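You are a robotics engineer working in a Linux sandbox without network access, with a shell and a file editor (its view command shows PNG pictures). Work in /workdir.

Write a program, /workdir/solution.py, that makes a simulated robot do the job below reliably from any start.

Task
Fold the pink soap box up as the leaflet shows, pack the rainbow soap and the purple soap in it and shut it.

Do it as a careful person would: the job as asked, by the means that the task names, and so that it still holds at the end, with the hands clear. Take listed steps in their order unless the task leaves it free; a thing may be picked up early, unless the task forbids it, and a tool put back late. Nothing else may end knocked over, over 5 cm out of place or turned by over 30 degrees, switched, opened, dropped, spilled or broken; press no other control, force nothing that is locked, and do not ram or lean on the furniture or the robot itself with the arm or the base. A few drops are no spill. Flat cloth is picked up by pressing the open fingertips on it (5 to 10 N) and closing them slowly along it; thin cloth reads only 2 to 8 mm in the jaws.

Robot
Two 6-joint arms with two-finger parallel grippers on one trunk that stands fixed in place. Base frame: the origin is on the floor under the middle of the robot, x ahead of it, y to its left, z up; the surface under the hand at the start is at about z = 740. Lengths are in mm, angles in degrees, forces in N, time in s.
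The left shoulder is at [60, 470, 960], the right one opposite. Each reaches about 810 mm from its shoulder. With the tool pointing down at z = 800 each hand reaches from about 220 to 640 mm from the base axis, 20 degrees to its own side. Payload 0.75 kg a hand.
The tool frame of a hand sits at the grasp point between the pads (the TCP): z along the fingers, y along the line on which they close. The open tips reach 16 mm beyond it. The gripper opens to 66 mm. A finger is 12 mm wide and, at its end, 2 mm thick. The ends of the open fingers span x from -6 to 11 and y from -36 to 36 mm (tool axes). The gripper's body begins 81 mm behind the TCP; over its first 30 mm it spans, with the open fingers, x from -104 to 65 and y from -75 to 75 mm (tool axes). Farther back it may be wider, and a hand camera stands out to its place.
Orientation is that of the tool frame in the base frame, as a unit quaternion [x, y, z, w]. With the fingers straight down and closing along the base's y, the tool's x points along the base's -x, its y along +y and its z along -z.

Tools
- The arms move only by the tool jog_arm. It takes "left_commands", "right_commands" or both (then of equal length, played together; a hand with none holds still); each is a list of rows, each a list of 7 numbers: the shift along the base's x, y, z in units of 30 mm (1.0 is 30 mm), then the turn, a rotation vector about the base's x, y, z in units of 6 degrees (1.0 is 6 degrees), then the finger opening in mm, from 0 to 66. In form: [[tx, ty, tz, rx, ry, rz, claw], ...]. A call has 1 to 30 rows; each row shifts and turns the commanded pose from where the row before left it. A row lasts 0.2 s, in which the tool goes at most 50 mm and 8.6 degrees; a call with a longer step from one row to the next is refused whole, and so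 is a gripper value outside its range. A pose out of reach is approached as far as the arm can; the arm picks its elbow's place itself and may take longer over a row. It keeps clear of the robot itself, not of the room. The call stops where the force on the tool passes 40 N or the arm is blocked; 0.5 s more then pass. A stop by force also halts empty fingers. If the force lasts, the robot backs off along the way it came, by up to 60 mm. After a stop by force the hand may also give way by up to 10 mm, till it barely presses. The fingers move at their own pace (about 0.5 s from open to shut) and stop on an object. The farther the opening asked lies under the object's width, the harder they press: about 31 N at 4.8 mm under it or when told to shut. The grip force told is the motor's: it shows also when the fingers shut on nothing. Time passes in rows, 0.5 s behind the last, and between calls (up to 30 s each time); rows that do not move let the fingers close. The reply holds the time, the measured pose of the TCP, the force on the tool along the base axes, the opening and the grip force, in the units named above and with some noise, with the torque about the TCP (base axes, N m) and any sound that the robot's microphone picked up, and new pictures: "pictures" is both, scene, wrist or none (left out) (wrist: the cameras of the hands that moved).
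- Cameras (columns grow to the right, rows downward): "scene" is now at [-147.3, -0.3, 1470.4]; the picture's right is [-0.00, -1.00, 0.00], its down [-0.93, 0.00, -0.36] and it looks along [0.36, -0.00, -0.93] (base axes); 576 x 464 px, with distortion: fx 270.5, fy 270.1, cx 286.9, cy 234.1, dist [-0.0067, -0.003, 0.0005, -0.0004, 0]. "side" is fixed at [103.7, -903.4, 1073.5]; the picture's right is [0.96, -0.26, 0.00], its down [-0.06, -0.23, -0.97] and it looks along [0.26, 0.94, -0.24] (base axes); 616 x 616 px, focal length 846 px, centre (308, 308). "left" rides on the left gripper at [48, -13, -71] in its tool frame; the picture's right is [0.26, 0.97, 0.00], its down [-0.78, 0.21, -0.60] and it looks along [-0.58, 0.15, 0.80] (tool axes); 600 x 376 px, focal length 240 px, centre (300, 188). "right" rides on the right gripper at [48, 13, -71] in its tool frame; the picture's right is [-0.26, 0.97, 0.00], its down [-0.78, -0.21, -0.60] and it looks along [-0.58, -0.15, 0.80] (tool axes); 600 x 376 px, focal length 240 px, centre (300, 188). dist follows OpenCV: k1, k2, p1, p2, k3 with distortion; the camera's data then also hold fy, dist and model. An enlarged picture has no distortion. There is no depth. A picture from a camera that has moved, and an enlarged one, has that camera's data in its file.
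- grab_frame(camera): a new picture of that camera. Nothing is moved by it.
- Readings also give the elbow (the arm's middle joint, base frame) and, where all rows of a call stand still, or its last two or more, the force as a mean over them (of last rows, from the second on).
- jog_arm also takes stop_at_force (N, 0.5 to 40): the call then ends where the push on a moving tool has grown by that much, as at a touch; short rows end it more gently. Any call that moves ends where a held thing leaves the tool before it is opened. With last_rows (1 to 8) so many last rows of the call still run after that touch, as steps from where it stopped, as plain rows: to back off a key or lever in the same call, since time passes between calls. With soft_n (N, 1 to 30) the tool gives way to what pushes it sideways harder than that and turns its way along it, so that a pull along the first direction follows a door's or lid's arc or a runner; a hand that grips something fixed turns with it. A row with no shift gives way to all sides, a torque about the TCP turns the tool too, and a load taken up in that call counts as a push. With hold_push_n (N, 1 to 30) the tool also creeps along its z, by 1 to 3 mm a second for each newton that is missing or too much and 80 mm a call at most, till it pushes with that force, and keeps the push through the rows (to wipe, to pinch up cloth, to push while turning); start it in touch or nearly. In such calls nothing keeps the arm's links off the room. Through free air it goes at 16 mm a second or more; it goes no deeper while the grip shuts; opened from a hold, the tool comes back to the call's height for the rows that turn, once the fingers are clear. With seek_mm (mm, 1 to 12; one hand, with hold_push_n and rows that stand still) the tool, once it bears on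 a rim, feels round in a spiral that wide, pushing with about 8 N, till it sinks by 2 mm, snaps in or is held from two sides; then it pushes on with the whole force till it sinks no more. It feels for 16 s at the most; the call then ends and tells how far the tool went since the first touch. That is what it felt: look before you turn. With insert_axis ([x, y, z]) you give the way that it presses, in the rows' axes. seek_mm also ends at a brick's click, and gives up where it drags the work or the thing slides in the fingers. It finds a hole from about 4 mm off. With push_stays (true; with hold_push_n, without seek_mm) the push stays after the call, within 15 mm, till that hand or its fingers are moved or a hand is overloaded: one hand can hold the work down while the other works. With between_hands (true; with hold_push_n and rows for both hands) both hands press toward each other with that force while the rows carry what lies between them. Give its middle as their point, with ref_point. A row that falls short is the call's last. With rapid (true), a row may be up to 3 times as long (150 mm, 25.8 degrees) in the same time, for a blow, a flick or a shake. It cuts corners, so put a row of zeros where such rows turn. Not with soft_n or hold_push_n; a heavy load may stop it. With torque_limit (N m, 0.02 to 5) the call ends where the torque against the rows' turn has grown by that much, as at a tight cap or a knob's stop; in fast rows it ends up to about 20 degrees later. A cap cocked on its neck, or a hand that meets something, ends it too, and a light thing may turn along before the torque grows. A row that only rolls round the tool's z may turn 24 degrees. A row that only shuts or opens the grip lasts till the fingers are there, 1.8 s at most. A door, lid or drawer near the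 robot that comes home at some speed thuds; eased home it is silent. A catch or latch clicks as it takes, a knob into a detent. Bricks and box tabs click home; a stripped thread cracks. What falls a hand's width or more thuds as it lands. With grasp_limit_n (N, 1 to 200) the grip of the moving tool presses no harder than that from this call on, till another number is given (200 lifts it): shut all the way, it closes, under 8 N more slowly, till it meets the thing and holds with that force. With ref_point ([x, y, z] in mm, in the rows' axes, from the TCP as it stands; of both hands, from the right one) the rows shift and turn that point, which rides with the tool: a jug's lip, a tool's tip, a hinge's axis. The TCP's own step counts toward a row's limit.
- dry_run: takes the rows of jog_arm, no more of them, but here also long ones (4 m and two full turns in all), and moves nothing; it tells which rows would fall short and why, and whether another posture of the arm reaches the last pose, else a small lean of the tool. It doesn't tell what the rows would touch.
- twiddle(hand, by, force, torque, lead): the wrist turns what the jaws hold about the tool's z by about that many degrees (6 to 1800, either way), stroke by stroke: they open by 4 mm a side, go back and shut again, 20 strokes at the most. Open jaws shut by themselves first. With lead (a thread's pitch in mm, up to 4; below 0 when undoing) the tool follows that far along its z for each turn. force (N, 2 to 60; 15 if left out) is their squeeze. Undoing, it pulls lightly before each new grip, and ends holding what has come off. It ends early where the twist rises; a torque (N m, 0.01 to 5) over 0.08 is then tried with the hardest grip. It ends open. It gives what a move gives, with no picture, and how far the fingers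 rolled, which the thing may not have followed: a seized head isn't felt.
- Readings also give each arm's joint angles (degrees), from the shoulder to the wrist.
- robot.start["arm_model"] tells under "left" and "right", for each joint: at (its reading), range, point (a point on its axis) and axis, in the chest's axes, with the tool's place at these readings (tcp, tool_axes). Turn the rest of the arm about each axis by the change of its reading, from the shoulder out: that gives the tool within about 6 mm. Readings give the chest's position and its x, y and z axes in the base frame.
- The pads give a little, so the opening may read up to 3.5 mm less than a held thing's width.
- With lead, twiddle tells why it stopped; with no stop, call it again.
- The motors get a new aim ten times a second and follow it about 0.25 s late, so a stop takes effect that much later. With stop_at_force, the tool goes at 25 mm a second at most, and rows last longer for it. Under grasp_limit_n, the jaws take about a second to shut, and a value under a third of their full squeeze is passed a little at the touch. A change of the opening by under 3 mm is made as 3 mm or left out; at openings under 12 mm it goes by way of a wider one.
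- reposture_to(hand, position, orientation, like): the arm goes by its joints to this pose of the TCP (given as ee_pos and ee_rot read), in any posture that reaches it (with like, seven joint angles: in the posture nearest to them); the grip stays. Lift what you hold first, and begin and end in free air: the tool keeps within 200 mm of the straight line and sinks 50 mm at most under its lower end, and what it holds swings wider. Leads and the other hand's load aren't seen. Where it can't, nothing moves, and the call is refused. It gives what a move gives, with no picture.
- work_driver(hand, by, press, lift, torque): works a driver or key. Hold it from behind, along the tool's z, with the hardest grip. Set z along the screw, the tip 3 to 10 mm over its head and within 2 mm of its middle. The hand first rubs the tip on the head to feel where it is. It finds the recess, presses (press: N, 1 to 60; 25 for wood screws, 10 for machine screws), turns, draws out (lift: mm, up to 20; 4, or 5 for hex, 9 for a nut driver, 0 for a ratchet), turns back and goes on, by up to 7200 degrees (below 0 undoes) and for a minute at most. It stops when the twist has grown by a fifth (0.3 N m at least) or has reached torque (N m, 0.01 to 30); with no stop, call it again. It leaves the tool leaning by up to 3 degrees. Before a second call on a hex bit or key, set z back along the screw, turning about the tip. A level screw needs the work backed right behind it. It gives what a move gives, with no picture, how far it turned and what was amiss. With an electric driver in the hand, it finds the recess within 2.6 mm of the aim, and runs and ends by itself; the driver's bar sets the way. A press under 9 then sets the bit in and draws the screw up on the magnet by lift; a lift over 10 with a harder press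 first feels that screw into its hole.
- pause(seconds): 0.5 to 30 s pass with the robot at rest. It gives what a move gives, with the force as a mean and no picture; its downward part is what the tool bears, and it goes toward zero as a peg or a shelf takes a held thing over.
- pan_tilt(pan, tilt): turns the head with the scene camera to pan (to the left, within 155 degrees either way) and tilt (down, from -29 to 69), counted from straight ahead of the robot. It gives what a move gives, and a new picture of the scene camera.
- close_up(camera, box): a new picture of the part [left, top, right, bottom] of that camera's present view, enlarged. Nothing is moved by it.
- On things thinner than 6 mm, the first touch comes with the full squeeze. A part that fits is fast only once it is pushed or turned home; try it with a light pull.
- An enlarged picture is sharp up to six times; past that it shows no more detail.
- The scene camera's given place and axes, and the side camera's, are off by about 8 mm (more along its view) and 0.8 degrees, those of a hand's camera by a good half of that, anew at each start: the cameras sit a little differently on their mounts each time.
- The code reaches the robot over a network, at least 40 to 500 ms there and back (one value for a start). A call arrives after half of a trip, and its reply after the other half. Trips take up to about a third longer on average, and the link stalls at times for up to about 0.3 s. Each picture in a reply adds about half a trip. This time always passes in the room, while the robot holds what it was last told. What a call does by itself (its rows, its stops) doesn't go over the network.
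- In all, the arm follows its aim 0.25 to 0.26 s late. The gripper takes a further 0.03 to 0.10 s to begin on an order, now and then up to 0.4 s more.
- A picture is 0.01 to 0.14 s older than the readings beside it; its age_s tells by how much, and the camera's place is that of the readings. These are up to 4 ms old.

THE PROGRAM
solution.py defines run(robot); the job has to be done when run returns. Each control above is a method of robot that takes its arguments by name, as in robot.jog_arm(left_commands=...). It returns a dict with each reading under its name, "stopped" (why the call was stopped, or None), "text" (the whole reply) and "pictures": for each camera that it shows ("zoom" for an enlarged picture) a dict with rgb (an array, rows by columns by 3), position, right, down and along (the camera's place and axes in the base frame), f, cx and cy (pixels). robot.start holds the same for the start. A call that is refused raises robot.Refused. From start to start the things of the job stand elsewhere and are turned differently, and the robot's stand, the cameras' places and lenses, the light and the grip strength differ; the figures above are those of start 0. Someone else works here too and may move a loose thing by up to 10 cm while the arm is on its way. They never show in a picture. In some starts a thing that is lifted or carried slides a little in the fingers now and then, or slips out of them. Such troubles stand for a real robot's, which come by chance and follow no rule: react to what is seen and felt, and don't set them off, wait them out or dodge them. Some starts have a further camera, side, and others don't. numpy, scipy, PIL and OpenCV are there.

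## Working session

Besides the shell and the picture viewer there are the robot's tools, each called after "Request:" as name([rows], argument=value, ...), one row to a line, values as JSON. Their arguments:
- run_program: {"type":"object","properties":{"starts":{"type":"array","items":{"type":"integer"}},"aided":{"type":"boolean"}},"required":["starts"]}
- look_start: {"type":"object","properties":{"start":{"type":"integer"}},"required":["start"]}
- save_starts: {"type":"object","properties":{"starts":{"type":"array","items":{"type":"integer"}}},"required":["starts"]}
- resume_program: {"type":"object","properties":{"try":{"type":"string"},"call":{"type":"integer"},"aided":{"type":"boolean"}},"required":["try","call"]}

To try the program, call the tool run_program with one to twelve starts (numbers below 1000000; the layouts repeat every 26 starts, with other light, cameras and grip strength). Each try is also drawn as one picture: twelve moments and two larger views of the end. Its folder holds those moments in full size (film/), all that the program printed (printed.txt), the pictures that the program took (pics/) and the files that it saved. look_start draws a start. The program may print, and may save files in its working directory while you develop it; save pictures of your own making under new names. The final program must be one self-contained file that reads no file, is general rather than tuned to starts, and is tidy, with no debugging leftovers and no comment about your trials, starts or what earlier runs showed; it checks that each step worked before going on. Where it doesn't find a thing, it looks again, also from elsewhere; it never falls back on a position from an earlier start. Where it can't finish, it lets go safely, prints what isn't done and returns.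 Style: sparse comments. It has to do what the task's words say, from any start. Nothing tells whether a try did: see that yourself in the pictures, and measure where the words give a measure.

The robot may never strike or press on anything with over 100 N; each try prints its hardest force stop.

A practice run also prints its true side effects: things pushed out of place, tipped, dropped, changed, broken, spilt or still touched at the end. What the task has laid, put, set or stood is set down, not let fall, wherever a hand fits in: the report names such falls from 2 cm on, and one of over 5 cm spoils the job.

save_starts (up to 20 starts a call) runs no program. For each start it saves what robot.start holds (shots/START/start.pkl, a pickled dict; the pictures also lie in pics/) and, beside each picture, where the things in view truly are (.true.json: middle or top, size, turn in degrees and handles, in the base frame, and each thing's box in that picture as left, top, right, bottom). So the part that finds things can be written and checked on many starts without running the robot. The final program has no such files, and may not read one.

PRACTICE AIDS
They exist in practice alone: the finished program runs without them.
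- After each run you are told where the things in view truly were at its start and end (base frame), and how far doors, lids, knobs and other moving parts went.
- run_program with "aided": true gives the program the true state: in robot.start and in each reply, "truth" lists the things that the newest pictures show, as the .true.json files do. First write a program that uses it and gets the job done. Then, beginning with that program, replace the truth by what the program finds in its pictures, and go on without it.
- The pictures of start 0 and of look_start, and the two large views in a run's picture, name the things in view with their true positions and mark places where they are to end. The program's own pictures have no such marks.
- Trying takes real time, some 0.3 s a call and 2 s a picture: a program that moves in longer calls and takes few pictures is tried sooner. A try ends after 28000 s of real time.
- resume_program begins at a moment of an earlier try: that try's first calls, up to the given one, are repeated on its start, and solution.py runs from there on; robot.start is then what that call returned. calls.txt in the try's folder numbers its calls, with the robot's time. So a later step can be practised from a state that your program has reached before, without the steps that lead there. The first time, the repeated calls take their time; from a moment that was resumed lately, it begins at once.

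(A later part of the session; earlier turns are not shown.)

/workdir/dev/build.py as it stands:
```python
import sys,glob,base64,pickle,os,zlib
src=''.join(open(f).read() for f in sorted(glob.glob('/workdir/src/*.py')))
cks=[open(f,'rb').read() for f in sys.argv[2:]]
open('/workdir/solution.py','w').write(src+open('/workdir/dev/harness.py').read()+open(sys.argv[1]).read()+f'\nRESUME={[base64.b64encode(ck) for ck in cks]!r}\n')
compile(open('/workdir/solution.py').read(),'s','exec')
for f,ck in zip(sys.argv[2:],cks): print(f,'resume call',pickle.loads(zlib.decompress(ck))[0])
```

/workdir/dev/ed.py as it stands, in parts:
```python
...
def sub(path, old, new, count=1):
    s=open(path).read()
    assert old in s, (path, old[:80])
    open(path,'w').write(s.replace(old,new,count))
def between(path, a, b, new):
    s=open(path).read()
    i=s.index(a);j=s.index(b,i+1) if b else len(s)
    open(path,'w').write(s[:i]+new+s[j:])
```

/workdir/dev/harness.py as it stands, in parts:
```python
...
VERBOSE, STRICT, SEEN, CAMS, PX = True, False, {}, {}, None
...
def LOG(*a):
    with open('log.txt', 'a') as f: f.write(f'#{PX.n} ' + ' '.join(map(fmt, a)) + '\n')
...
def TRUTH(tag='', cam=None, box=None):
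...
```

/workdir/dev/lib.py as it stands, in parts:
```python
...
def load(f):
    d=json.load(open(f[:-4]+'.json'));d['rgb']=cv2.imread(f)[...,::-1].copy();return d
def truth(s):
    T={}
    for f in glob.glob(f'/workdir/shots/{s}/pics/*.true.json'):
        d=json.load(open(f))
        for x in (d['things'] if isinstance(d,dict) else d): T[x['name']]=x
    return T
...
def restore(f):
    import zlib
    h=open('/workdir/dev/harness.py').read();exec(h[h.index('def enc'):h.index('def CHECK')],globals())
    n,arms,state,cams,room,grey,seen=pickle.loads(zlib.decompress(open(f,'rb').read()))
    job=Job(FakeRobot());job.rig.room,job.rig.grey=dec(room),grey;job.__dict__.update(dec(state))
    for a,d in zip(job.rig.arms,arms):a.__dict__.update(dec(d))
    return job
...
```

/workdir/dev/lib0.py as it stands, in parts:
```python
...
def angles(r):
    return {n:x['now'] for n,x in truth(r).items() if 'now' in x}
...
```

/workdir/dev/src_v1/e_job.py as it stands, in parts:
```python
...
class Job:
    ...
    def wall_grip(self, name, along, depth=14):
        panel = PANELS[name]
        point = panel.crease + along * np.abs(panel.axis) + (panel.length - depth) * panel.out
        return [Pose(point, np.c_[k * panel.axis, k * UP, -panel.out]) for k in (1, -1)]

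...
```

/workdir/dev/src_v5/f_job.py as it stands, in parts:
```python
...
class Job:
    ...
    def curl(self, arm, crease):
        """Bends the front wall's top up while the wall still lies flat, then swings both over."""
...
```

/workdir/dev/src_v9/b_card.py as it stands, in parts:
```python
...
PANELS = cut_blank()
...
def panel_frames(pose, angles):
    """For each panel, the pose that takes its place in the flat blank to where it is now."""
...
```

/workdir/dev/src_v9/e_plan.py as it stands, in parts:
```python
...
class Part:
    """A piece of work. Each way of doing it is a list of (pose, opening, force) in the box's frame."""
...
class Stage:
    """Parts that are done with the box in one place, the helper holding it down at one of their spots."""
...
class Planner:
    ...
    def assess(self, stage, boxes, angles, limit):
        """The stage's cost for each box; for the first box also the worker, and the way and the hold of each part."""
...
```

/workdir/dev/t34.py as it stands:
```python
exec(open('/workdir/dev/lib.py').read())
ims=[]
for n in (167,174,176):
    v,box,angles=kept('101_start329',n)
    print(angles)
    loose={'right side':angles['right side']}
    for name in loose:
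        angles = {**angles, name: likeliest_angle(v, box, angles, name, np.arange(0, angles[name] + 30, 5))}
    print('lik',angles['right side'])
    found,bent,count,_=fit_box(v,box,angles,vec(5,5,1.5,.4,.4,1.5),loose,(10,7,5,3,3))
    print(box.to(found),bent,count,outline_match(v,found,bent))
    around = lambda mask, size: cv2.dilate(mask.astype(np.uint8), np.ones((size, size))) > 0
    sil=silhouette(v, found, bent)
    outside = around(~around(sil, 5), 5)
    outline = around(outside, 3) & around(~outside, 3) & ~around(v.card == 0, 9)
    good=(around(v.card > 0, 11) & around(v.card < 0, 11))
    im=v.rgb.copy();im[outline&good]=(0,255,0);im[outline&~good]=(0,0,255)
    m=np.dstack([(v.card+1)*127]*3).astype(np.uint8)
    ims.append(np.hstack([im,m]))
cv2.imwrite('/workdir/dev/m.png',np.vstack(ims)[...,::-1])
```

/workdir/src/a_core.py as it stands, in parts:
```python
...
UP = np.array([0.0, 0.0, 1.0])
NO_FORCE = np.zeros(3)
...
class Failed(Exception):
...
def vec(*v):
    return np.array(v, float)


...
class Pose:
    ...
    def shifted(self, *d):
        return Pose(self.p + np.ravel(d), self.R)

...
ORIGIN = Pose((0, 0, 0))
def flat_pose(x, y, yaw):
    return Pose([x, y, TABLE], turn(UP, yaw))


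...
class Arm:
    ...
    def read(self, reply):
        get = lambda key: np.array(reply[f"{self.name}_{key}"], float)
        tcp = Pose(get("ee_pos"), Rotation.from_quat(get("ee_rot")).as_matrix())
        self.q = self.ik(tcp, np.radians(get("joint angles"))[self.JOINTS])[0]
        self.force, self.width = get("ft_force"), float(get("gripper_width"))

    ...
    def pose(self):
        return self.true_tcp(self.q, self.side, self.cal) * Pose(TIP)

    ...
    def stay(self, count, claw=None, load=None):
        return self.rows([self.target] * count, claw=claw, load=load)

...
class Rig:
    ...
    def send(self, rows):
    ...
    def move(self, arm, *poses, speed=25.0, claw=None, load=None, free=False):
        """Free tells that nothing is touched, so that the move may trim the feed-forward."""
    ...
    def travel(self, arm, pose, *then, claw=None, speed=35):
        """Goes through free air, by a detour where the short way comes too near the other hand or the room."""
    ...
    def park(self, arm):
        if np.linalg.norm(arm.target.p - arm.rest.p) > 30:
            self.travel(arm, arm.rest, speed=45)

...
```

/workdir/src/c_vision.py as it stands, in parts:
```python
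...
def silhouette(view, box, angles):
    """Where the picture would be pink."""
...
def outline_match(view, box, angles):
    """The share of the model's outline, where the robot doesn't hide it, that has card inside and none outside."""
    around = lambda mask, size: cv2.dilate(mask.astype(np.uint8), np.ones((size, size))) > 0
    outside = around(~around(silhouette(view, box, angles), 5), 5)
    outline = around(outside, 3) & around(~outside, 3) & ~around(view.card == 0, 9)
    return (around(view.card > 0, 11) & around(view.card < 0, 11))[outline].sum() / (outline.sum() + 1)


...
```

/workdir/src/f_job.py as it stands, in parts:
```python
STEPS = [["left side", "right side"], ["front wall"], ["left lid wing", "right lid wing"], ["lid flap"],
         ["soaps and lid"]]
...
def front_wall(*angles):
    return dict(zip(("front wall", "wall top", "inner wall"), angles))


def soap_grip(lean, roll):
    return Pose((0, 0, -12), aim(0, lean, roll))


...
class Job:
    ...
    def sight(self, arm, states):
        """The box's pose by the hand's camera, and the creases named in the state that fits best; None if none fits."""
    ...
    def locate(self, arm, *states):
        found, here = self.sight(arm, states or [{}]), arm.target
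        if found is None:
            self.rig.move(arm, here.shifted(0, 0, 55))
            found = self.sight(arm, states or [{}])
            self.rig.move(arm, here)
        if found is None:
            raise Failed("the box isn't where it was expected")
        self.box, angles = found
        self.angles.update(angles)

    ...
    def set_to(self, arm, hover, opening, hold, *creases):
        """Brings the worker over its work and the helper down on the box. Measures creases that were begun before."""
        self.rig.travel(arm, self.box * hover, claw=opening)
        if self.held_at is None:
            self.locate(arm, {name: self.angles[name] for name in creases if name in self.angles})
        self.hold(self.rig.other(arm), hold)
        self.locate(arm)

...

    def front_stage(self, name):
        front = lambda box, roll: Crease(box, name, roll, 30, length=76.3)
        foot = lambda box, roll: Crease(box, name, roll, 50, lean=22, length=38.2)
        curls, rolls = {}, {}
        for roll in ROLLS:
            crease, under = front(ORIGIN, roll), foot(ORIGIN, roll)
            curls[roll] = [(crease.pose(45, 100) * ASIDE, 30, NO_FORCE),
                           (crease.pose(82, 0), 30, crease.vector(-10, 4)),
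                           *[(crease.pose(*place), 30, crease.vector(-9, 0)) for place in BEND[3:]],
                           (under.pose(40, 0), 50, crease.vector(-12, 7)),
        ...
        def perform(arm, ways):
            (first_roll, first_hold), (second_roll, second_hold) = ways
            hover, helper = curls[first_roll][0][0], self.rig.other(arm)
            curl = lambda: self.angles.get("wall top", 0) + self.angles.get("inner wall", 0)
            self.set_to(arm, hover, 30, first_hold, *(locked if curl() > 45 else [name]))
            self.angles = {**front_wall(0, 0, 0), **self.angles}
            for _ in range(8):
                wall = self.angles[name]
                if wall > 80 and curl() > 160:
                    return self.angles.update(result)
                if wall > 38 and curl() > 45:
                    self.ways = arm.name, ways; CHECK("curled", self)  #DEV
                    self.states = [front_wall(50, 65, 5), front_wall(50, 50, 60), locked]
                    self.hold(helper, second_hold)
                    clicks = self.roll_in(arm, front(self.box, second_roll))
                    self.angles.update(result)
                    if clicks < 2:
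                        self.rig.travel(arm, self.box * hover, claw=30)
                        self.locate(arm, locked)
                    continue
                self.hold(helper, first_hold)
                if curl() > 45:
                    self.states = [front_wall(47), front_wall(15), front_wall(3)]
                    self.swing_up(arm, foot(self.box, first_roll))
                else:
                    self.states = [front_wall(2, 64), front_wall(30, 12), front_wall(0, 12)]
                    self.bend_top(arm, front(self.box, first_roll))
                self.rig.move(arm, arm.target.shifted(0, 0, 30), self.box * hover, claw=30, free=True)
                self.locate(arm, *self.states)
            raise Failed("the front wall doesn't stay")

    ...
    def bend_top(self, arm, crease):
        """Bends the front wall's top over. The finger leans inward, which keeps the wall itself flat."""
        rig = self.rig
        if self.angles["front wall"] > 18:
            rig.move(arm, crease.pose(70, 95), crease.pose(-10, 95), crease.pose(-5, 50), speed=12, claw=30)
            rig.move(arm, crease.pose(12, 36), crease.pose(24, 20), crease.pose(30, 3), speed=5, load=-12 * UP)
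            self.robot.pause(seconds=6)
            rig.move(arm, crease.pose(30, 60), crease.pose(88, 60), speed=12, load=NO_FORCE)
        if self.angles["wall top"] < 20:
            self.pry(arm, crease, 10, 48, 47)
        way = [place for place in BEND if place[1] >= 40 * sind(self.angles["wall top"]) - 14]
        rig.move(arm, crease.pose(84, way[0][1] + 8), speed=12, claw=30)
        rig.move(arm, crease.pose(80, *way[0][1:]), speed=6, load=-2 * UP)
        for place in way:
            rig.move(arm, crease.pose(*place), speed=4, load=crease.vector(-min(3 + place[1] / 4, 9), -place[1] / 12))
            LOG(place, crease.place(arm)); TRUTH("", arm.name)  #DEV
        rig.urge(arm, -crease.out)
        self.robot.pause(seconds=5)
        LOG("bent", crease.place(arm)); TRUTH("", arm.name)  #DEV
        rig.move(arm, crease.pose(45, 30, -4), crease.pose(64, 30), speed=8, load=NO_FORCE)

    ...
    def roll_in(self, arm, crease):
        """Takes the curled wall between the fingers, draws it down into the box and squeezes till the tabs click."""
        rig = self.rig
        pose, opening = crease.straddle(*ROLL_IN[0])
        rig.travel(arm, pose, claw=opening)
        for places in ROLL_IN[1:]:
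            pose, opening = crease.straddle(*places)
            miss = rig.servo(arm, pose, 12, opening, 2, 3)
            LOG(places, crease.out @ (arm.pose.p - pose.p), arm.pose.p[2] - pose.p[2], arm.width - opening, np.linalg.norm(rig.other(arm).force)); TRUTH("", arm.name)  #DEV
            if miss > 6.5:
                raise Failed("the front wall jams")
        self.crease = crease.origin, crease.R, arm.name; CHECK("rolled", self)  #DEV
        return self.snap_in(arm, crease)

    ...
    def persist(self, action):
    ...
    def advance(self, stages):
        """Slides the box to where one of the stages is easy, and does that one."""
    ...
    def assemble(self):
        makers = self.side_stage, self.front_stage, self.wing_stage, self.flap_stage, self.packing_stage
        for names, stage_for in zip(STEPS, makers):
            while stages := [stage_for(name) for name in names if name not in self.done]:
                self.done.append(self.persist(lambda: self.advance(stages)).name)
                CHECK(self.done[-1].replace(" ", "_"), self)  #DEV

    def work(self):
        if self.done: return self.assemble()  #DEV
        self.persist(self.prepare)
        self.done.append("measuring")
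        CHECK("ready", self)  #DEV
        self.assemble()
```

```bash
cd /workdir && cat dev/harness.py dev/ed.py dev/t2.py; ls runs/101_start313/*.pkl runs/101_start330/*.pkl runs/100_start259/*.pkl runs/100_start284/*.pkl | grep ck_
```

```text
import pickle, base64, traceback, time
np.set_printoptions(precision=1, suppress=True, linewidth=200)
VERBOSE, STRICT, SEEN, CAMS, PX = True, False, {}, {}, None
class Proxy:
    def __init__(s, robot, n):
        s._r, s.n, s.start, s.Refused, s.truth, s.t, s.aided = robot, n, robot.start, robot.Refused, {}, 0, 'truth' in robot.start
        s.note(robot.start)
    def note(s, r):
        t = r.get('truth'); t = t['things'] if isinstance(t, dict) else t
        s.t = r.get('t', s.t)
        if t and r.get('pictures'): s.truth = {x['name'].replace('pink soap box ', ''): x for x in t}
    def __getattr__(s, name):
        def call(**k):
            s.n += 1
            r = getattr(s._r, name)(**k); s.note(r); s.last = r
            if name == 'jog_arm':
                L = [l[:200] for l in r['text'].split('\n') if not l.startswith(('left','right','t:','chest','head'))]
                if any(w in l for l in L for w in ('short', 'itself', 'reach', 'clear', 'heard')): LOG('TEXT', L[:3])
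            return r
        return call
def fmt(a):
    if isinstance(a, (float, np.floating)): return f'{a:.2f}' if 0 < abs(a) < 1 else f'{a:.1f}' if abs(a) < 100 else f'{a:.0f}'
    if isinstance(a, (list, tuple)): return '[' + ' '.join(map(fmt, a)) + ']'
    if isinstance(a, dict): return '{' + ' '.join(f'{k}:{fmt(v)}' for k, v in a.items()) + '}'
    return str(a)
def LOG(*a):
    with open('log.txt', 'a') as f: f.write(f'#{PX.n} ' + ' '.join(map(fmt, a)) + '\n')
def MORE(*a):
    with open('log.txt', 'rb+') as f: f.seek(-1, 2); f.write((' | ' + ' '.join(map(fmt, a)) + '\n').encode())
def short(n): return ''.join(w[0] for w in n.split()).upper() if n not in ('lid',) else 'LID'
def TRUTH(tag='', cam=None, box=None):
    if not PX.aided or (cam and not VERBOSE): return
    if cam: PX.grab_frame(camera=cam)
    T = PX.truth; b = T.get('pink soap box')
    new = {n: x['now'] for n, x in T.items() if abs(x.get('now', 0) - SEEN.get(n, 0)) > 0.9}
    SEEN.update(new); out = [{short(n): v for n, v in new.items()}] if new else []
    if b:
        now = vec(*b['centre'][:2], b['yaw'], b['tilt'])
        if box: out += ['err', vec(*(box.p[:2] - now[:2]), wrap(box.yaw - now[2]))]
        if np.abs(now - SEEN.get(0, 0)).max() > 1.5: out += ['at', now]; SEEN[0] = now
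    (LOG if tag else MORE)(tag, *out)
def SOAPLOG(name, pose):
    t = PX.truth.get(name)
    if PX.aided and t and pose: MORE('err', pose.p - vec(*t['centre'][:2], t['centre'][2] + 12), (pose.yaw - t['yaw'] + 45) % 90 - 45)
def KEEP(view, box, angles):
    im = np.ascontiguousarray(view.rgb[..., ::-1]); to = view.pose.inv()
    for name, face in faces(view, panel_frames(box, angles)).items():
        rim = (to * face)(PANELS[name].rim); rim = rim[rim[:, 2] > 15]
        if len(rim) > 2: cv2.polylines(im, [np.round(view.pixels(rim) * 16).astype(np.int32)], True, (0, 255, 0), 1, cv2.LINE_AA, 4)
    cv2.imwrite(f'o{PX.n:04d}.jpg', im)
    pickle.dump((enc(view.pose), enc(box), angles, JOB.rig.grey, enc(JOB.box), JOB.angles, {a.name: (a.pose.p, a.pose.R, a.width) for a in JOB.rig.arms}), open(f'o{PX.n:04d}.pkl', 'wb'))
class Quit(Exception): pass
def GIVE_UP():
    if STRICT: raise Quit
def ZOOM(cam, P, half):
    c = CAMS[cam]; v = View(c); u = v.project(np.array(P, float)); r = v.f * half / v.pose.inv()(P)[2]
    H, W = c['rgb'].shape[:2]; a = H / W; u = np.clip(u, [r, r * a], [W - r, H - r * a])
    return PX.close_up(camera=cam, box=[float(u[0] - r), float(u[1] - r * a), float(u[0] + r), float(u[1] + r * a)])
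def enc(o):
    if isinstance(o, Pose): return ('Pose', o.p, o.R)
    if isinstance(o, Room): return ('Room', {k: v.astype(np.float16) for k, v in o.__dict__.items()})
    if isinstance(o, dict): return {k: enc(v) for k, v in o.items()}
    if isinstance(o, list): return [enc(v) for v in o]
    if type(o) is tuple: return ('Tuple', [enc(v) for v in o])
    return o
def dec(o):
    if isinstance(o, tuple) and o[0] == 'Pose': return Pose(o[1], o[2])
    if isinstance(o, tuple) and o[0] == 'Tuple': return tuple(dec(v) for v in o[1])
    if isinstance(o, tuple) and o[0] == 'Room':
        r = Room.__new__(Room); r.__dict__.update({k: v.astype(float) for k, v in o[1].items()}); return r
    if isinstance(o, dict): return {k: dec(v) for k, v in o.items()}
    if isinstance(o, list): return [dec(v) for v in o]
    return o
def CHECK(name, job):
    import zlib
    rig = job.rig
    cams = {k: {**v, 'rgb': v['rgb'].shape} for k, v in CAMS.items()}
    state = (PX.n, [enc(a.__dict__) for a in rig.arms], enc({k: v for k, v in job.__dict__.items() if k not in ('rig', 'robot', 'planner')}), cams, enc(rig.room), rig.grey, {**SEEN, 't': PX.t})
    open(f'ck_{name}.pkl', 'wb').write(zlib.compress(pickle.dumps(state)))
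    LOG('==', name, 't', PX.t, 'real', round(time.time() - T0))
def run(robot):
    global PX, JOB, T0
    import zlib
    T0 = time.time()
    if RESUME:
        far = lambda ck: sum(np.abs(np.radians(robot.start[a['name'] + '_joint angles'])[Arm.JOINTS] - a['q']).sum() for a in ck[1])
        n, arms, state, cams, room, grey, seen = min((pickle.loads(zlib.decompress(base64.b64decode(r))) for r in RESUME), key=lambda ck: far(ck) + abs(ck[-1].get('t', robot.start['t']) - robot.start['t']))
        PX = Proxy(robot, n); rig = Rig.__new__(Rig); rig.robot, rig.room, rig.grey = PX, dec(room), grey; SEEN.update(seen)
        rig.left, rig.right = rig.arms = [Arm.__new__(Arm), Arm.__new__(Arm)]
        for a, d in zip(rig.arms, arms): a.__dict__.update(dec(d))
        CAMS.update({k: {**v, 'rgb': np.zeros(v['rgb'], np.uint8)} for k, v in cams.items()})
        job = Job.__new__(Job); job.robot, job.rig, job.planner = PX, rig, Planner(rig); job.states, job.in_hand = [{}], None; job.__dict__.update(dec(state))
    else:
        PX = Proxy(robot, 0); job = Job(PX); CAMS.update({k: v for k, v in robot.start['pictures'].items() if k in ('side', 'scene')})
    JOB = job
    try:
        experiment(job)
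    except Quit:
        print('QUIT', job.done)
    except Exception:
        LOG(traceback.format_exc()[-900:]); print('EXC', job.done)
    LOG('end t', PX.t, 'real', round(time.time() - T0))
def ang(n, cam='left'):
    if cam: PX.grab_frame(camera=cam)
    return PX.truth.get(n, {}).get('now', -99)
A,B,C,D,E,F=['/workdir/src/'+n+'.py' for n in ('a_core','b_card','c_vision','d_calib','e_plan','f_job')]
def sub(path, old, new, count=1):
    s=open(path).read()
    assert old in s, (path, old[:80])
    open(path,'w').write(s.replace(old,new,count))
def between(path, a, b, new):
    s=open(path).read()
    i=s.index(a);j=s.index(b,i+1) if b else len(s)
    open(path,'w').write(s[:i]+new+s[j:])
exec(open('/workdir/dev/lib.py').read())
class Rm(Room):
    def __init__(s,n):
        T=truth(n);x,y=np.arange(0,800,4.),np.arange(-700,700,4.);P=np.stack(np.meshgrid(x,y,indexing='ij'),-1)
        a,b=T['rainbow soap'],T['purple soap'];c=(vec(*a['centre'])+b['centre'])[:2]/2;Rr=turn(UP,a['yaw']-4)[:2,:2]
        l=np.abs((P-c)@Rr);low=(l[...,0]<62)&(l[...,1]<102)
        lx,ly,lyaw=LEAF[n];l=(P-(lx,ly))@turn(UP,lyaw)[:2,:2];tall=(np.abs(l[...,0])<205)&(l[...,1]>0)|(x[:,None]>760)
        s.low,s.tall=(ndimage.distance_transform_edt(~m)*4 for m in(low,tall))
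        t=T['pink soap box'];s.on_table=flat_pose(*t['centre'][:2],t['yaw'])(card_points({}))
        s.soaps={k:Pose((*T[k]['centre'][:2],767),turn(UP,T[k]['yaw'])) for k in SOAP_PLACES}
# middle of the leaflet's front edge, read off the top views
LEAF={0:(555,65,-86),1:(565,325,-103),2:(597,190,-88),3:(610,300,-95),4:(600,330,-95),5:(612,280,-86),6:(585,195,-77),7:(660,60,-85),8:(655,110,-90),9:(638,-50,-94),10:(648,270,-87),11:(605,0,-83),12:(690,215,-77),13:(552,140,-90),14:(610,-100,-103),15:(620,60,-104),16:(610,135,-75),17:(640,150,-103),18:(630,-50,-86),19:(620,-80,-97),20:(632,70,-90),21:(625,15,-94),22:(618,240,-97),23:(640,160,-103),24:(635,255,-77),25:(622,90,-90)}
_c=Planner.crowding;_C={}
def cached(part,states):
    key=(repr([sorted(x.items()) for x in states]),repr(part.spots),repr([k[0].p.round() for w in part.ways.values() for k in w]))
    if key not in _C:_C[key]=_c(part,states)
    return _C[key]
Planner.crowding=staticmethod(cached)
def sim(n):
    job=Job(FakeRobot(n));job.rig.room=Rm(n);job.soaps=job.rig.room.soaps;t=truth(n)['pink soap box'];job.box=flat_pose(*t['centre'][:2],t['yaw'])
    hands='left','right';out=[];t0=time.time()
    for names,mk in zip(STEPS,(job.side_stage,job.front_stage,job.wing_stage,job.flap_stage,job.packing_stage)):
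        while stages:=[mk(x) for x in names if x not in job.done]:
            for k in range(8):
                try:stage,choice,slide=job.planner.plan(stages,job.box,job.angles,.05*k)
                except Failed as e:print(n,*out,'FAILED',e);return
                if choice:break
                LOG('slide',slide[0].label,len(slide[1]));job.box=slide[1][-1]
            c=job.planner.assess(stage,vec(*job.box.p[:2],job.box.yaw)[None],job.angles,1.3)[0][0]
            out.append(f"{'>'*k}{''.join(w[0] for w in stage.name.split())}:{choice[0].name[0].upper()}({job.box.p[0]:.0f},{job.box.p[1]:.0f},{job.box.yaw:.0f}){c:.2f}")
            job.done.append(stage.name);job.angles.update(stage.result)
    print(n,*out,f'{time.time()-t0:.0f}s',flush=True)
if __name__=='__main__':
    QUIET=len(sys.argv)>2
    for n in map(int,sys.argv[1:]):sim(n)
runs/100_start259/ck_curled.pkl
runs/100_start259/ck_front_wall.pkl
runs/100_start259/ck_left_lid_wing.pkl
runs/100_start259/ck_left_side.pkl
runs/100_start259/ck_lid_flap.pkl
runs/100_start259/ck_packed.pkl
runs/100_start259/ck_ready.pkl
runs/100_start259/ck_right_lid_wing.pkl
runs/100_start259/ck_right_side.pkl
runs/100_start259/ck_rolled.pkl
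runs/100_start259/ck_soaps_and_lid.pkl
runs/100_start284/ck_curled.pkl
runs/100_start284/ck_front_wall.pkl
runs/100_start284/ck_left_lid_wing.pkl
runs/100_start284/ck_left_side.pkl
runs/100_start284/ck_lid_flap.pkl
runs/100_start284/ck_packed.pkl
runs/100_start284/ck_ready.pkl
runs/100_start284/ck_right_lid_wing.pkl
runs/100_start284/ck_right_side.pkl
runs/100_start284/ck_rolled.pkl
runs/100_start284/ck_soaps_and_lid.pkl
runs/101_start313/ck_left_side.pkl
runs/101_start313/ck_ready.pkl
runs/101_start313/ck_right_side.pkl
runs/101_start330/ck_curled.pkl
runs/101_start330/ck_left_side.pkl
runs/101_start330/ck_ready.pkl
runs/101_start330/ck_right_side.pkl
```

```bash
cd /workdir && diff -rq src dev/src_v9; grep -n "fill_holes\|def pinch\|^ROLL_IN" src/*.py; cat dev/final.py; grep -n "== " runs/101_start313/log.txt runs/101_start330/log.txt runs/100_start259/log.txt runs/100_start284/log.txt runs/101_start329/log.txt | grep "side\|curled"
```

```text
Files src/a_core.py and dev/src_v9/a_core.py differ
Files src/c_vision.py and dev/src_v9/c_vision.py differ
Files src/f_job.py and dev/src_v9/f_job.py differ
src/f_job.py:11:ROLL_IN = [((66, 57), (38, 75)), ((62, 31), (34, 51)), ((42, 30), (14, 51)), ((28, 30), (0, 55)), ((17, 31), (-11, 58)),
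import glob,re,sys
src=''.join(open(f).read() for f in sorted(glob.glob('/workdir/src/*.py')))
out='\n'.join(l for l in src.split('\n') if not l.endswith('#DEV'))
path=sys.argv[1] if len(sys.argv)>1 else '/workdir/solution.py'
open(path,'w').write(out); compile(out,'s','exec')
for w in 'LOG TRUTH CHECK MORE KEEP FITS GIVE_UP DEV truth traceback label open\\( pickle'.split():
    for i,l in enumerate(out.split('\n')):
        if re.search(r'\b'+w+(r'\b' if w[-1]!='(' else ''),l): print('LEFT',i+1,l)
print(len(out.split('\n')),'lines; longest',max(map(len,out.split('\n'))))
runs/101_start313/log.txt:115:#181 == left_side t 483 real 979
runs/101_start313/log.txt:155:#256 == right_side t 684 real 1341
runs/101_start330/log.txt:78:#136 == left_side t 336 real 758
runs/101_start330/log.txt:112:#204 == right_side t 519 real 1075
runs/101_start330/log.txt:155:#287 == curled t 649 real 1315
runs/101_start330/log.txt:191:#352 == curled t 762 real 1496
runs/101_start330/log.txt:218:#396 == curled t 830 real 1612
runs/101_start330/log.txt:244:#438 == curled t 896 real 1725
runs/101_start330/log.txt:271:#484 == curled t 964 real 1846
runs/101_start330/log.txt:298:#531 == curled t 1033 real 1971
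runs/100_start259/log.txt:72:#124 == right_side t 323 real 592
runs/100_start259/log.txt:104:#187 == left_side t 494 real 858
runs/100_start259/log.txt:148:#277 == curled t 646 real 1058
runs/100_start259/log.txt:177:#329 == curled t 730 real 1163
runs/100_start259/log.txt:212:#383 == curled t 808 real 1259
runs/100_start284/log.txt:84:#136 == right_side t 360 real 652
runs/100_start284/log.txt:117:#200 == left_side t 532 real 894
runs/100_start284/log.txt:157:#282 == curled t 668 real 1074
runs/100_start284/log.txt:185:#328 == curled t 743 real 1168
runs/101_start329/log.txt:69:#123 == left_side t 315 real 701
```

```bash
cd /workdir && cp -r src dev/src_v10pre && python3 - <<'E'
exec(open('dev/ed.py').read())
sub(C,"    outside = around(~around(silhouette(view, box, angles), 5), 5)\n",
      "    outside = around(~ndimage.binary_fill_holes(around(silhouette(view, box, angles), 5)), 5)\n")
sub(F,'''        found, here = self.sight(arm, states or [{}]), arm.target
        if found is None:
            self.rig.move(arm, here.shifted(0, 0, 55))
            found = self.sight(arm, states or [{}])
            self.rig.move(arm, here)
        if found is None:
            raise Failed("the box isn't where it was expected")
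''','''        states = states or [{}]
        found, here = self.sight(arm, states), arm.target
        if found is None:
            self.rig.move(arm, here.shifted(0, 0, 55))
            found = self.sight(arm, states)
            self.rig.move(arm, here)
        if found is None:
            self.angles.update(states[0])
            raise Failed("the box isn't where it was expected")
''')
between(F,"ROLL_IN = [","ROCK = ",'''ROLL_IN = [((66, 57), (38, 75)), ((62, 26), (34, 51)), ((42, 21), (16, 50)), ((25, 20), (0, 50)), ((14, 25), (-13, 56)),
           ((7, 28), (-20, 58)), ((4, 29), (-25, 54)), ((4, 28), (-27, 46)), ((3, 24), (-28, 37)), ((3, 20), (-27, 29)),
           ((2, 17), (-24, 22)), ((2, 12), (-21, 15)), ((2, 9), (-19, 11))]
''')
sub(F,"            if miss > 6.5:","            if miss > 8:")
sub(F,'''def soap_grip(lean''','''def wall_grip(flip, *angles):
    panel, frame = PANELS["inner wall"], panel_frames(ORIGIN, front_wall(*angles))["inner wall"]
    return frame * Pose(panel.crease + 13 * panel.out, np.c_[flip * panel.axis, flip * UP, -panel.out])


def soap_grip(lean''')
sub(F,'''    def front_stage(self, name):
''','''    def curl(self):
        return self.angles.get("wall top", 0) + self.angles.get("inner wall", 0)

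    def wall_rose_straight(self):
        return self.angles.get("front wall", 0) > 18 and self.curl() <= 45

    def curl_stage(self, name):
        """Where the wrong crease has given, the inner wall is taken by its faces and turned over."""
        rig, wall, back = self.rig, self.angles["front wall"], Pose((0, 0, -50))
        steps = np.linspace((wall, max(self.curl(), 42 - wall)), (4, 116), 12)
        ways = {flip: [(wall_grip(flip, *steps[0]) * back, 44, NO_FORCE),
                       *[(wall_grip(flip, *step), 30, NO_FORCE) for step in steps[[0, 5, -1]]]] for flip in (1, -1)}

        def perform(arm, chosen):
            at = lambda angles: self.box * wall_grip(chosen[0][0], *angles)
            rig.travel(arm, at(steps[0]) * back, claw=44)
            self.locate(arm)
            rig.send({arm: arm.rows([at(steps[0]) * back, at(steps[0])], 8) + arm.stay(4, claw=0)})
            LOG("pinch", arm.width); TRUTH("", arm.name)  #DEV
            if arm.width < 0.9:
                raise Failed("the hand missed the inner wall")
            rig.move(arm, *map(at, steps[1:]), speed=6)
            LOG("pinch turned", arm.width, arm.force); TRUTH("", arm.name)  #DEV
            self.robot.pause(seconds=7)
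            rows = arm.rows([at((8, 95)), at((12, 72))], 6) + arm.stay(2, claw=30)
            rig.send({arm: rows + arm.rows([at((12, 72)) * back], 12)})
            LOG("pinch done"); TRUTH("", arm.name)  #DEV
            self.angles.update(result)

        result = front_wall(14, 60, 6)
        return Stage(name, [Part(ways)], result, perform)

    def front_stage(self, name):
        if self.wall_rose_straight() and self.done.count("wall top") < 3:
            return self.curl_stage("wall top")
''')
sub(F,'''            curl = lambda: self.angles.get("wall top", 0) + self.angles.get("inner wall", 0)
            self.set_to(arm, hover, 30, first_hold, *(locked if curl() > 45 else [name]))
''','''            self.set_to(arm, hover, 30, first_hold, *(locked if self.curl() > 45 else [name]))
''')
sub(F,'''                wall = self.angles[name]
                if wall > 80 and curl() > 160:
                    return self.angles.update(result)
                if wall > 38 and curl() > 45:
''','''                wall, curl = self.angles[name], self.curl()
                if wall > 80 and curl > 160:
                    return self.angles.update(result)
                if self.wall_rose_straight():
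                    self.states = [{}]
                    raise Failed("the front wall rose without bending")
                if wall > 38:
''')
sub(F,"                if curl() > 45:\n","                if curl > 45:\n")
between(F,'''        if self.angles["front wall"] > 18:
            rig.move(arm, crease.pose(70, 95)''','''        if self.angles["wall top"] < 20:''','')
sub(F,'''            while stages := [stage_for(name) for name in names if name not in self.done]:
                self.done.append(self.persist(lambda: self.advance(stages)).name)
''','''            while left := [name for name in names if name not in self.done]:
                self.done.append(self.persist(lambda: self.advance([stage_for(name) for name in left])).name)
''')
E
python3 dev/t34.py | grep -v "^{\|lik" | sed 's/{.*}//'; grep -n "    def bend_top" -A8 src/f_job.py; for n in 1 18 25 24 17 2 5 8 11 14 20 23; do python3 dev/t2.py $n $n | head -1 & done; wait
```

```text
[ 0.  -0.3 -0.2 -0.   0.   0. ]  68 0.9981549815498155
[ 0.4 -3.1  1.3 -0.  -0.   0. ]  53 0.9979716024340771
[-0.5 -1.9 -0.  -0.   0.   0. ]  59 0.997907949790795
433:    def bend_top(self, arm, crease):
434-        """Bends the front wall's top over. The finger leans inward, which keeps the wall itself flat."""
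435-        rig = self.rig
436-        if self.angles["wall top"] < 20:
437-            self.pry(arm, crease, 10, 48, 47)
438-        way = [place for place in BEND if place[1] >= 40 * sind(self.angles["wall top"]) - 14]
439-        rig.move(arm, crease.pose(84, way[0][1] + 8), speed=12, claw=30)
440-        rig.move(arm, crease.pose(80, *way[0][1:]), speed=6, load=-2 * UP)
441-        for place in way:
11 ls:L(341,54,-117)0.62 >rs:L(360,140,43)0.73 >fw:L(340,160,163)0.20 >rlw:L(460,100,73)0.13 >llw:L(340,280,-157)0.26 >lf:L(380,40,-7)0.09 sal:R(380,40,-7)0.26 543s
2 ls:L(366,105,-121)0.51 >>rs:L(380,140,39)0.66 >fw:L(340,160,159)0.16 >rlw:L(460,80,69)0.09 >llw:L(340,260,-151)0.27 >lf:L(320,80,-41)0.15 >sal:R(380,20,-1)0.16 552s
Still running in the background as job /tmp/bash_jobs.1000/7da41685a8fe (pid 18455).
```

```bash
cd /workdir && kill -- -$(cat /tmp/bash_jobs.1000/7da41685a8fe/pid); nproc; cat > dev/t35.py <<'E'
exec(open('/workdir/dev/lib.py').read())
job=restore('/workdir/runs/101_start313/ck_right_side.pkl')
for box in (flat_pose(341,173,156),flat_pose(360,180,138),flat_pose(340,160,163)):
  for st in ((25,20,1),(20,0,0),(45,20,0)):
    job.box=box;job.angles.update(front_wall(*st))
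    t=time.time();s=job.front_stage("front wall")
    c,ch=job.planner.assess(s,vec(*box.p[:2],box.yaw)[None],job.angles,1.3)
    print(s.name,st,c,ch and (ch[0].name,ch[1]),round(time.time()-t,1))
E
timeout 200 python3 dev/t35.py
python3 - <<'E'
import json,glob
out={}
for n in range(26):
    for f in glob.glob(f'/workdir/shots/{n}/pics/*scene.true.json'):
        d=json.load(open(f))
        for x in (d['things'] if isinstance(d,dict) else d):
            if x['name']=='pink soap box': out[n]=[round(v) for v in x['centre'][:2]]+[round(x['yaw'])]
print(out)
E
```

```text
2
wall top (25, 20, 1) [0.] ('left', [(-1, None)]) 0.0
wall top (20, 0, 0) [0.] ('left', [(-1, None)]) 0.0
wall top (45, 20, 0) [0.] ('left', [(-1, None)]) 0.0
wall top (25, 20, 1) [inf] None 0.0
wall top (20, 0, 0) [inf] None 0.0
wall top (45, 20, 0) [0.] ('left', [(-1, None)]) 0.0
wall top (25, 20, 1) [0.] ('left', [(-1, None)]) 0.0
wall top (20, 0, 0) [0.] ('left', [(-1, None)]) 0.0
wall top (45, 20, 0) [0.] ('left', [(-1, None)]) 0.0
{0: [259, 41, -102], 1: [337, 184, 150], 2: [366, 105, -121], 3: [391, 170, -180], 4: [392, 175, -11], 5: [378, 115, 32], 6: [327, 244, 8], 7: [327, 120, 8], 8: [351, 97, -118], 9: [322, 53, -87], 10: [328, 167, -147], 11: [341, 54, -117], 12: [365, 243, 172], 13: [331, 227, -123], 14: [398, 52, -71], 15: [350, 93, -9], 16: [304, 155, 6], 17: [382, 97, -96], 18: [274, 105, -79], 19: [388, 100, -58], 20: [324, 251, -143], 21: [389, 66, -114], 22: [382, 127, -18], 23: [348, 167, 152], 24: [353, 101, -32], 25: [376, 97, -7]}
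```

```bash
cd /workdir && cat > dev/front3.py <<'E'
def experiment(job):
    c = vec(*PX.truth['pink soap box']['centre'][:2])
    forced = any(np.linalg.norm(c - p) < 3 for p in ((366, 105), (378, 115), (351, 97), (341, 54)))
    LOG("forced", forced)
    if forced:
        normal = job.pry
        def pry(arm, crease, push, radius, angle):
            if radius == 48: push, radius, angle = 8, 76, 38
            normal(arm, crease, push, radius, angle)
        job.pry = pry
    del STEPS[2:]
    try:
        job.work()
    finally:
        for arm in job.rig.arms: job.rig.park(arm)
        TRUTH("final", "left")
E
python3 dev/build.py dev/front3.py
```

```text
(no output)
```

Request:
run_program(starts=[313,330,259,284,329,281,352,358,340,343,346,349], aided=true)

```text
start 313: the program ran to its end; ended at 943 s after 398 calls; force stops 0; side effects: none; picture: runs/102_start313/film.png
truly, at the start (base frame, mm): pink soap box middle [337.0, 184.0, 741.0], turned 150.0 degrees; rainbow soap middle [295.0, -188.0, 758.0], turned -58.0 degrees; pink soap box inside top [337.0, 182.0, 743.0], turned 150.0 degrees; purple soap middle [380.0, -142.0, 758.0], turned -65.0 degrees; pink soap box front wall middle [372.0, 244.0, 741.0], turned to -0.0 degrees (shut 90.0, open 0.0); pink soap box wall top middle [382.0, 263.0, 741.0], turned to -0.0 degrees (shut 90.0, open 0.0); pink soap box inner wall middle [393.0, 281.0, 741.0], turned to 0.0 degrees (shut 90.0, open 0.0); pink soap box left front ear middle [463.0, 193.0, 741.0], turned to 0.0 degrees (shut 90.0, open 0.0); pink soap box left side middle [428.0, 132.0, 741.0], turned to 0.0 degrees (shut 90.0, open 0.0); pink soap box back wall middle [303.0, 123.0, 741.0], turned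 to -0.0 degrees (shut 90.0, open 0.0); pink soap box right front ear middle [281.0, 296.0, 741.0], turned to 0.0 degrees (shut 90.0, open 0.0); pink soap box right side middle [246.0, 236.0, 741.0], turned to 0.0 degrees (shut 90.0, open 0.0); pink soap box left back ear middle [394.0, 72.0, 741.0], turned to 0.0 degrees (shut 90.0, open 0.0); pink soap box right back ear middle [213.0, 175.0, 741.0], turned to 0.0 degrees (shut 90.0, open 0.0); pink soap box lid middle [271.0, 67.0, 741.0], turned to -0.0 degrees (shut 90.0, open 0.0); pink soap box left lid wing middle [352.0, 18.0, 741.0], turned to 0.0 degrees (shut 90.0, open 0.0)
truly, at the end (base frame, mm): pink soap box middle [343.0, 177.0, 742.0], turned 154.0 degrees; rainbow soap middle [295.0, -188.0, 758.0], turned -58.0 degrees; pink soap box inside top [342.0, 175.0, 743.0], turned 154.0 degrees; purple soap middle [380.0, -142.0, 758.0], turned -65.0 degrees; pink soap box right front ear middle [305.0, 248.0, 760.0], turned to 89.4 degrees (shut 90.0, open 0.0); pink soap box wall top middle [364.0, 220.0, 778.0], turned to 79.9 degrees (shut 90.0, open 0.0); pink soap box front wall middle [365.0, 223.0, 760.0], turned to 89.2 degrees (shut 90.0, open 0.0); pink soap box inner wall middle [362.0, 217.0, 761.0], turned to 98.8 degrees (shut 90.0, open 0.0); pink soap box right side middle [264.0, 214.0, 760.0], turned to 87.8 degrees (shut 90.0, open 0.0); pink soap box left front ear middle [422.0, 192.0, 760.0], turned to 89.4 degrees (shut 90.0, open 0.0); soap box leaflet middle [671.0, 317.0, 873.0], turned -103.0 degrees; soap board middle [338.0, -165.0, 743.0], turned -62.0 degrees; pink soap box right back ear middle [261.0, 161.0, 760.0], turned to 85.4 degrees (shut 90.0, open 0.0); pink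 soap box left side middle [421.0, 139.0, 760.0], turned to 87.8 degrees (shut 90.0, open 0.0); pink soap box left back ear middle [381.0, 102.0, 760.0], turned to 84.2 degrees (shut 90.0, open 0.0); pink soap box back wall middle [312.0, 114.0, 742.0], turned to -0.0 degrees (shut 90.0, open 0.0)
truly, parts that move: pink soap box front wall turns from 90 (shut) to 0 (open) degrees: -0 at the start, -0 to 90.6 on the way, 89.2 at the end; pink soap box wall top turns from 90 (shut) to 0 (open) degrees: -0 at the start, -0.2 to 103.5 on the way, 79.9 at the end; pink soap box inner wall turns from 90 (shut) to 0 (open) degrees: 0 at the start, 0 to 107.6 on the way, 98.8 at the end; pink soap box left front ear turns from 90 (shut) to 0 (open) degrees: 0 at the start, -7.7 to 144.5 on the way, 89.4 at the end; pink soap box left side turns from 90 (shut) to 0 (open) degrees: 0 at the start, -0.1 to 137.9 on the way, 87.8 at the end; pink soap box back wall turns from 90 (shut) to 0 (open) degrees: -0 at the start, -0.2 to 1.1 on the way, -0 at the end; pink soap box right front ear turns from 90 (shut) to 0 (open) degrees: 0 at the start, -4.2 to 145.3 on the way, 89.4 at the end; pink soap box right side turns from 90 (shut) to 0 (open) degrees: 0 at the start, 0 to 136.2 on the way, 87.8 at the end

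start 330: the program ran to its end; ended at 798 s after 381 calls; force stops 0; side effects: none; picture: runs/102_start330/film.png
truly, at the start (base frame, mm): pink soap box middle [274.0, 105.0, 741.0], turned -79.0 degrees; rainbow soap middle [396.0, -175.0, 758.0], turned 19.0 degrees; pink soap box inside top [275.0, 105.0, 743.0], turned -79.0 degrees; purple soap middle [371.0, -82.0, 758.0], turned 12.0 degrees; pink soap box back wall middle [342.0, 118.0, 741.0], turned to -0.0 degrees (shut 90.0, open 0.0); pink soap box lid middle [405.0, 131.0, 741.0], turned to -0.0 degrees (shut 90.0, open 0.0); pink soap box right back ear middle [361.0, 16.0, 741.0], turned to 0.0 degrees (shut 90.0, open 0.0); soap board middle [383.0, -129.0, 743.0], turned 15.0 degrees; pink soap box right lid wing middle [426.0, 38.0, 741.0], turned to 0.0 degrees (shut 90.0, open 0.0); pink soap box right side middle [294.0, 2.0, 741.0], turned to 0.0 degrees (shut 90.0, open 0.0); pink soap box left back ear middle [321.0, 220.0, 741.0], turned to 0.0 degrees (shut 90.0, open 0.0); pink soap box lid flap middle [464.0, 143.0, 741.0], turned to 0.0 degrees (shut 90.0, open 0.0); pink soap box front wall middle [205.0, 91.0, 741.0], turned to -0.0 degrees (shut 90.0, open 0.0); pink soap box left lid wing middle [389.0, 224.0, 741.0], turned to 0.0 degrees (shut 90.0, open 0.0); pink soap box left side middle [253.0, 207.0, 741.0], turned to 0.0 degrees (shut 90.0, open 0.0); pink soap box wall top middle [184.0, 87.0, 741.0], turned to -0.0 degrees (shut 90.0, open 0.0)
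truly, at the end (base frame, mm): pink soap box middle [350.0, 179.0, 741.0], turned 140.0 degrees; rainbow soap middle [396.0, -175.0, 758.0], turned 19.0 degrees; pink soap box inside top [349.0, 178.0, 743.0], turned 140.0 degrees; purple soap middle [371.0, -82.0, 758.0], turned 12.0 degrees; pink soap box right front ear middle [331.0, 258.0, 760.0], turned to 89.4 degrees (shut 90.0, open 0.0); pink soap box wall top middle [381.0, 216.0, 778.0], turned to 82.8 degrees (shut 90.0, open 0.0); pink soap box right side middle [283.0, 235.0, 760.0], turned to 88.1 degrees (shut 90.0, open 0.0); pink soap box front wall middle [383.0, 219.0, 760.0], turned to 89.2 degrees (shut 90.0, open 0.0); pink soap box inner wall middle [379.0, 213.0, 761.0], turned to 96.0 degrees (shut 90.0, open 0.0); pink soap box right back ear middle [267.0, 183.0, 760.0], turned to 85.3 degrees (shut 90.0, open 0.0); pink soap box left front ear middle [431.0, 174.0, 760.0], turned to 89.4 degrees (shut 90.0, open 0.0); soap board middle [383.0, -129.0, 743.0], turned 15.0 degrees; pink soap box left side middle [417.0, 123.0, 760.0], turned to 88.1 degrees (shut 90.0, open 0.0); pink soap box back wall middle [305.0, 126.0, 741.0], turned to 0.0 degrees (shut 90.0, open 0.0); pink soap box left back ear middle [369.0, 98.0, 760.0], turned to 85.7 degrees (shut 90.0, open 0.0); pink soap box right lid wing middle [190.0, 135.0, 742.0], turned to 0.1 degrees (shut 90.0, open 0.0)
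truly, parts that move: pink soap box back wall turns from 90 (shut) to 0 (open) degrees: -0 at the start, -10.5 to 3.9 on the way, 0 at the end; pink soap box lid turns from 90 (shut) to 0 (open) degrees: -0 at the start, -0.4 to 6.9 on the way, 0.6 at the end; pink soap box right back ear turns from 90 (shut) to 0 (open) degrees: 0 at the start, -11.6 to 145.3 on the way, 85.3 at the end; pink soap box right lid wing turns from 90 (shut) to 0 (open) degrees: 0 at the start, 0 to 0.1 on the way, 0.1 at the end; pink soap box right side turns from 90 (shut) to 0 (open) degrees: 0 at the start, 0 to 139.7 on the way, 88.1 at the end; pink soap box left back ear turns from 90 (shut) to 0 (open) degrees: 0 at the start, -11.3 to 145.6 on the way, 85.7 at the end; pink soap box lid flap turns from 90 (shut) to 0 (open) degrees: 0 at the start, 0 to 0.4 on the way, 0.4 at the end; pink soap box front wall turns from 90 (shut) to 0 (open) degrees: -0 at the start, -0.1 to 91.4 on the way, 89.2 at the end

start 259: the program ran to its end; ended at 939 s after 464 calls; force stops 0; side effects: none; picture: runs/102_start259/film.png
truly, at the start (base frame, mm): pink soap box middle [376.0, 97.0, 741.0], turned -7.0 degrees; rainbow soap middle [499.0, -362.0, 758.0], turned 3.0 degrees; pink soap box inside top [376.0, 98.0, 743.0], turned -7.0 degrees; purple soap middle [500.0, -266.0, 758.0], turned -4.0 degrees; pink soap box left front ear middle [264.0, 39.0, 741.0], turned to 0.0 degrees (shut 90.0, open 0.0); pink soap box left side middle [272.0, 109.0, 741.0], turned to 0.0 degrees (shut 90.0, open 0.0); pink soap box front wall middle [367.0, 27.0, 741.0], turned to -0.0 degrees (shut 90.0, open 0.0); pink soap box wall top middle [365.0, 6.0, 741.0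], turned to -0.0 degrees (shut 90.0, open 0.0); pink soap box inner wall middle [362.0, -15.0, 741.0], turned to -0.0 degrees (shut 90.0, open 0.0); pink soap box left back ear middle [280.0, 177.0, 741.0], turned to 0.0 degrees (shut 90.0, open 0.0); pink soap box back wall middle [384.0, 166.0, 741.0], turned to -0.0 degrees (shut 90.0, open 0.0); soap board middle [500.0, -314.0, 743.0], turned -1.0 degrees; pink soap box right front ear middle [471.0, 14.0, 741.0], turned to 0.0 degrees (shut 90.0, open 0.0); pink soap box left lid wing middle [298.0, 243.0, 741.0], turned to 0.0 degrees (shut 90.0, open 0.0); pink soap box right side middle [480.0, 84.0, 741.0], turned to 0.0 degrees (shut 90.0, open 0.0); pink soap box lid middle [392.0, 230.0, 741.0], turned to -0.0 degrees (shut 90.0, open 0.0)
truly, at the end (base frame, mm): pink soap box middle [342.0, 141.0, 741.0], turned 162.0 degrees; rainbow soap middle [499.0, -362.0, 758.0], turned 3.0 degrees; pink soap box inside top [341.0, 140.0, 743.0], turned 162.0 degrees; purple soap middle [500.0, -266.0, 758.0], turned -4.0 degrees; soap board middle [500.0, -314.0, 743.0], turned -1.0 degrees; pink soap box wall top middle [357.0, 188.0, 778.0], turned to 80.7 degrees (shut 90.0, open 0.0); pink soap box right front ear middle [295.0, 207.0, 760.0], turned to 89.4 degrees (shut 90.0, open 0.0); pink soap box front wall middle [358.0, 191.0, 760.0], turned to 89.2 degrees (shut 90.0, open 0.0); pink soap box inner wall middle [355.0, 184.0, 761.0], turned to 98.0 degrees (shut 90.0, open 0.0); pink soap box left front ear middle [418.0, 168.0, 760.0], turned to 89.4 degrees (shut 90.0, open 0.0); pink soap box right side middle [259.0, 168.0, 760.0], turned to 89.2 degrees (shut 90.0, open 0.0); pink soap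 box left side middle [424.0, 115.0, 760.0], turned to 89.3 degrees (shut 90.0, open 0.0); pink soap box right back ear middle [263.0, 113.0, 760.0], turned to 83.3 degrees (shut 90.0, open 0.0); pink soap box left back ear middle [389.0, 73.0, 760.0], turned to 83.9 degrees (shut 90.0, open 0.0)
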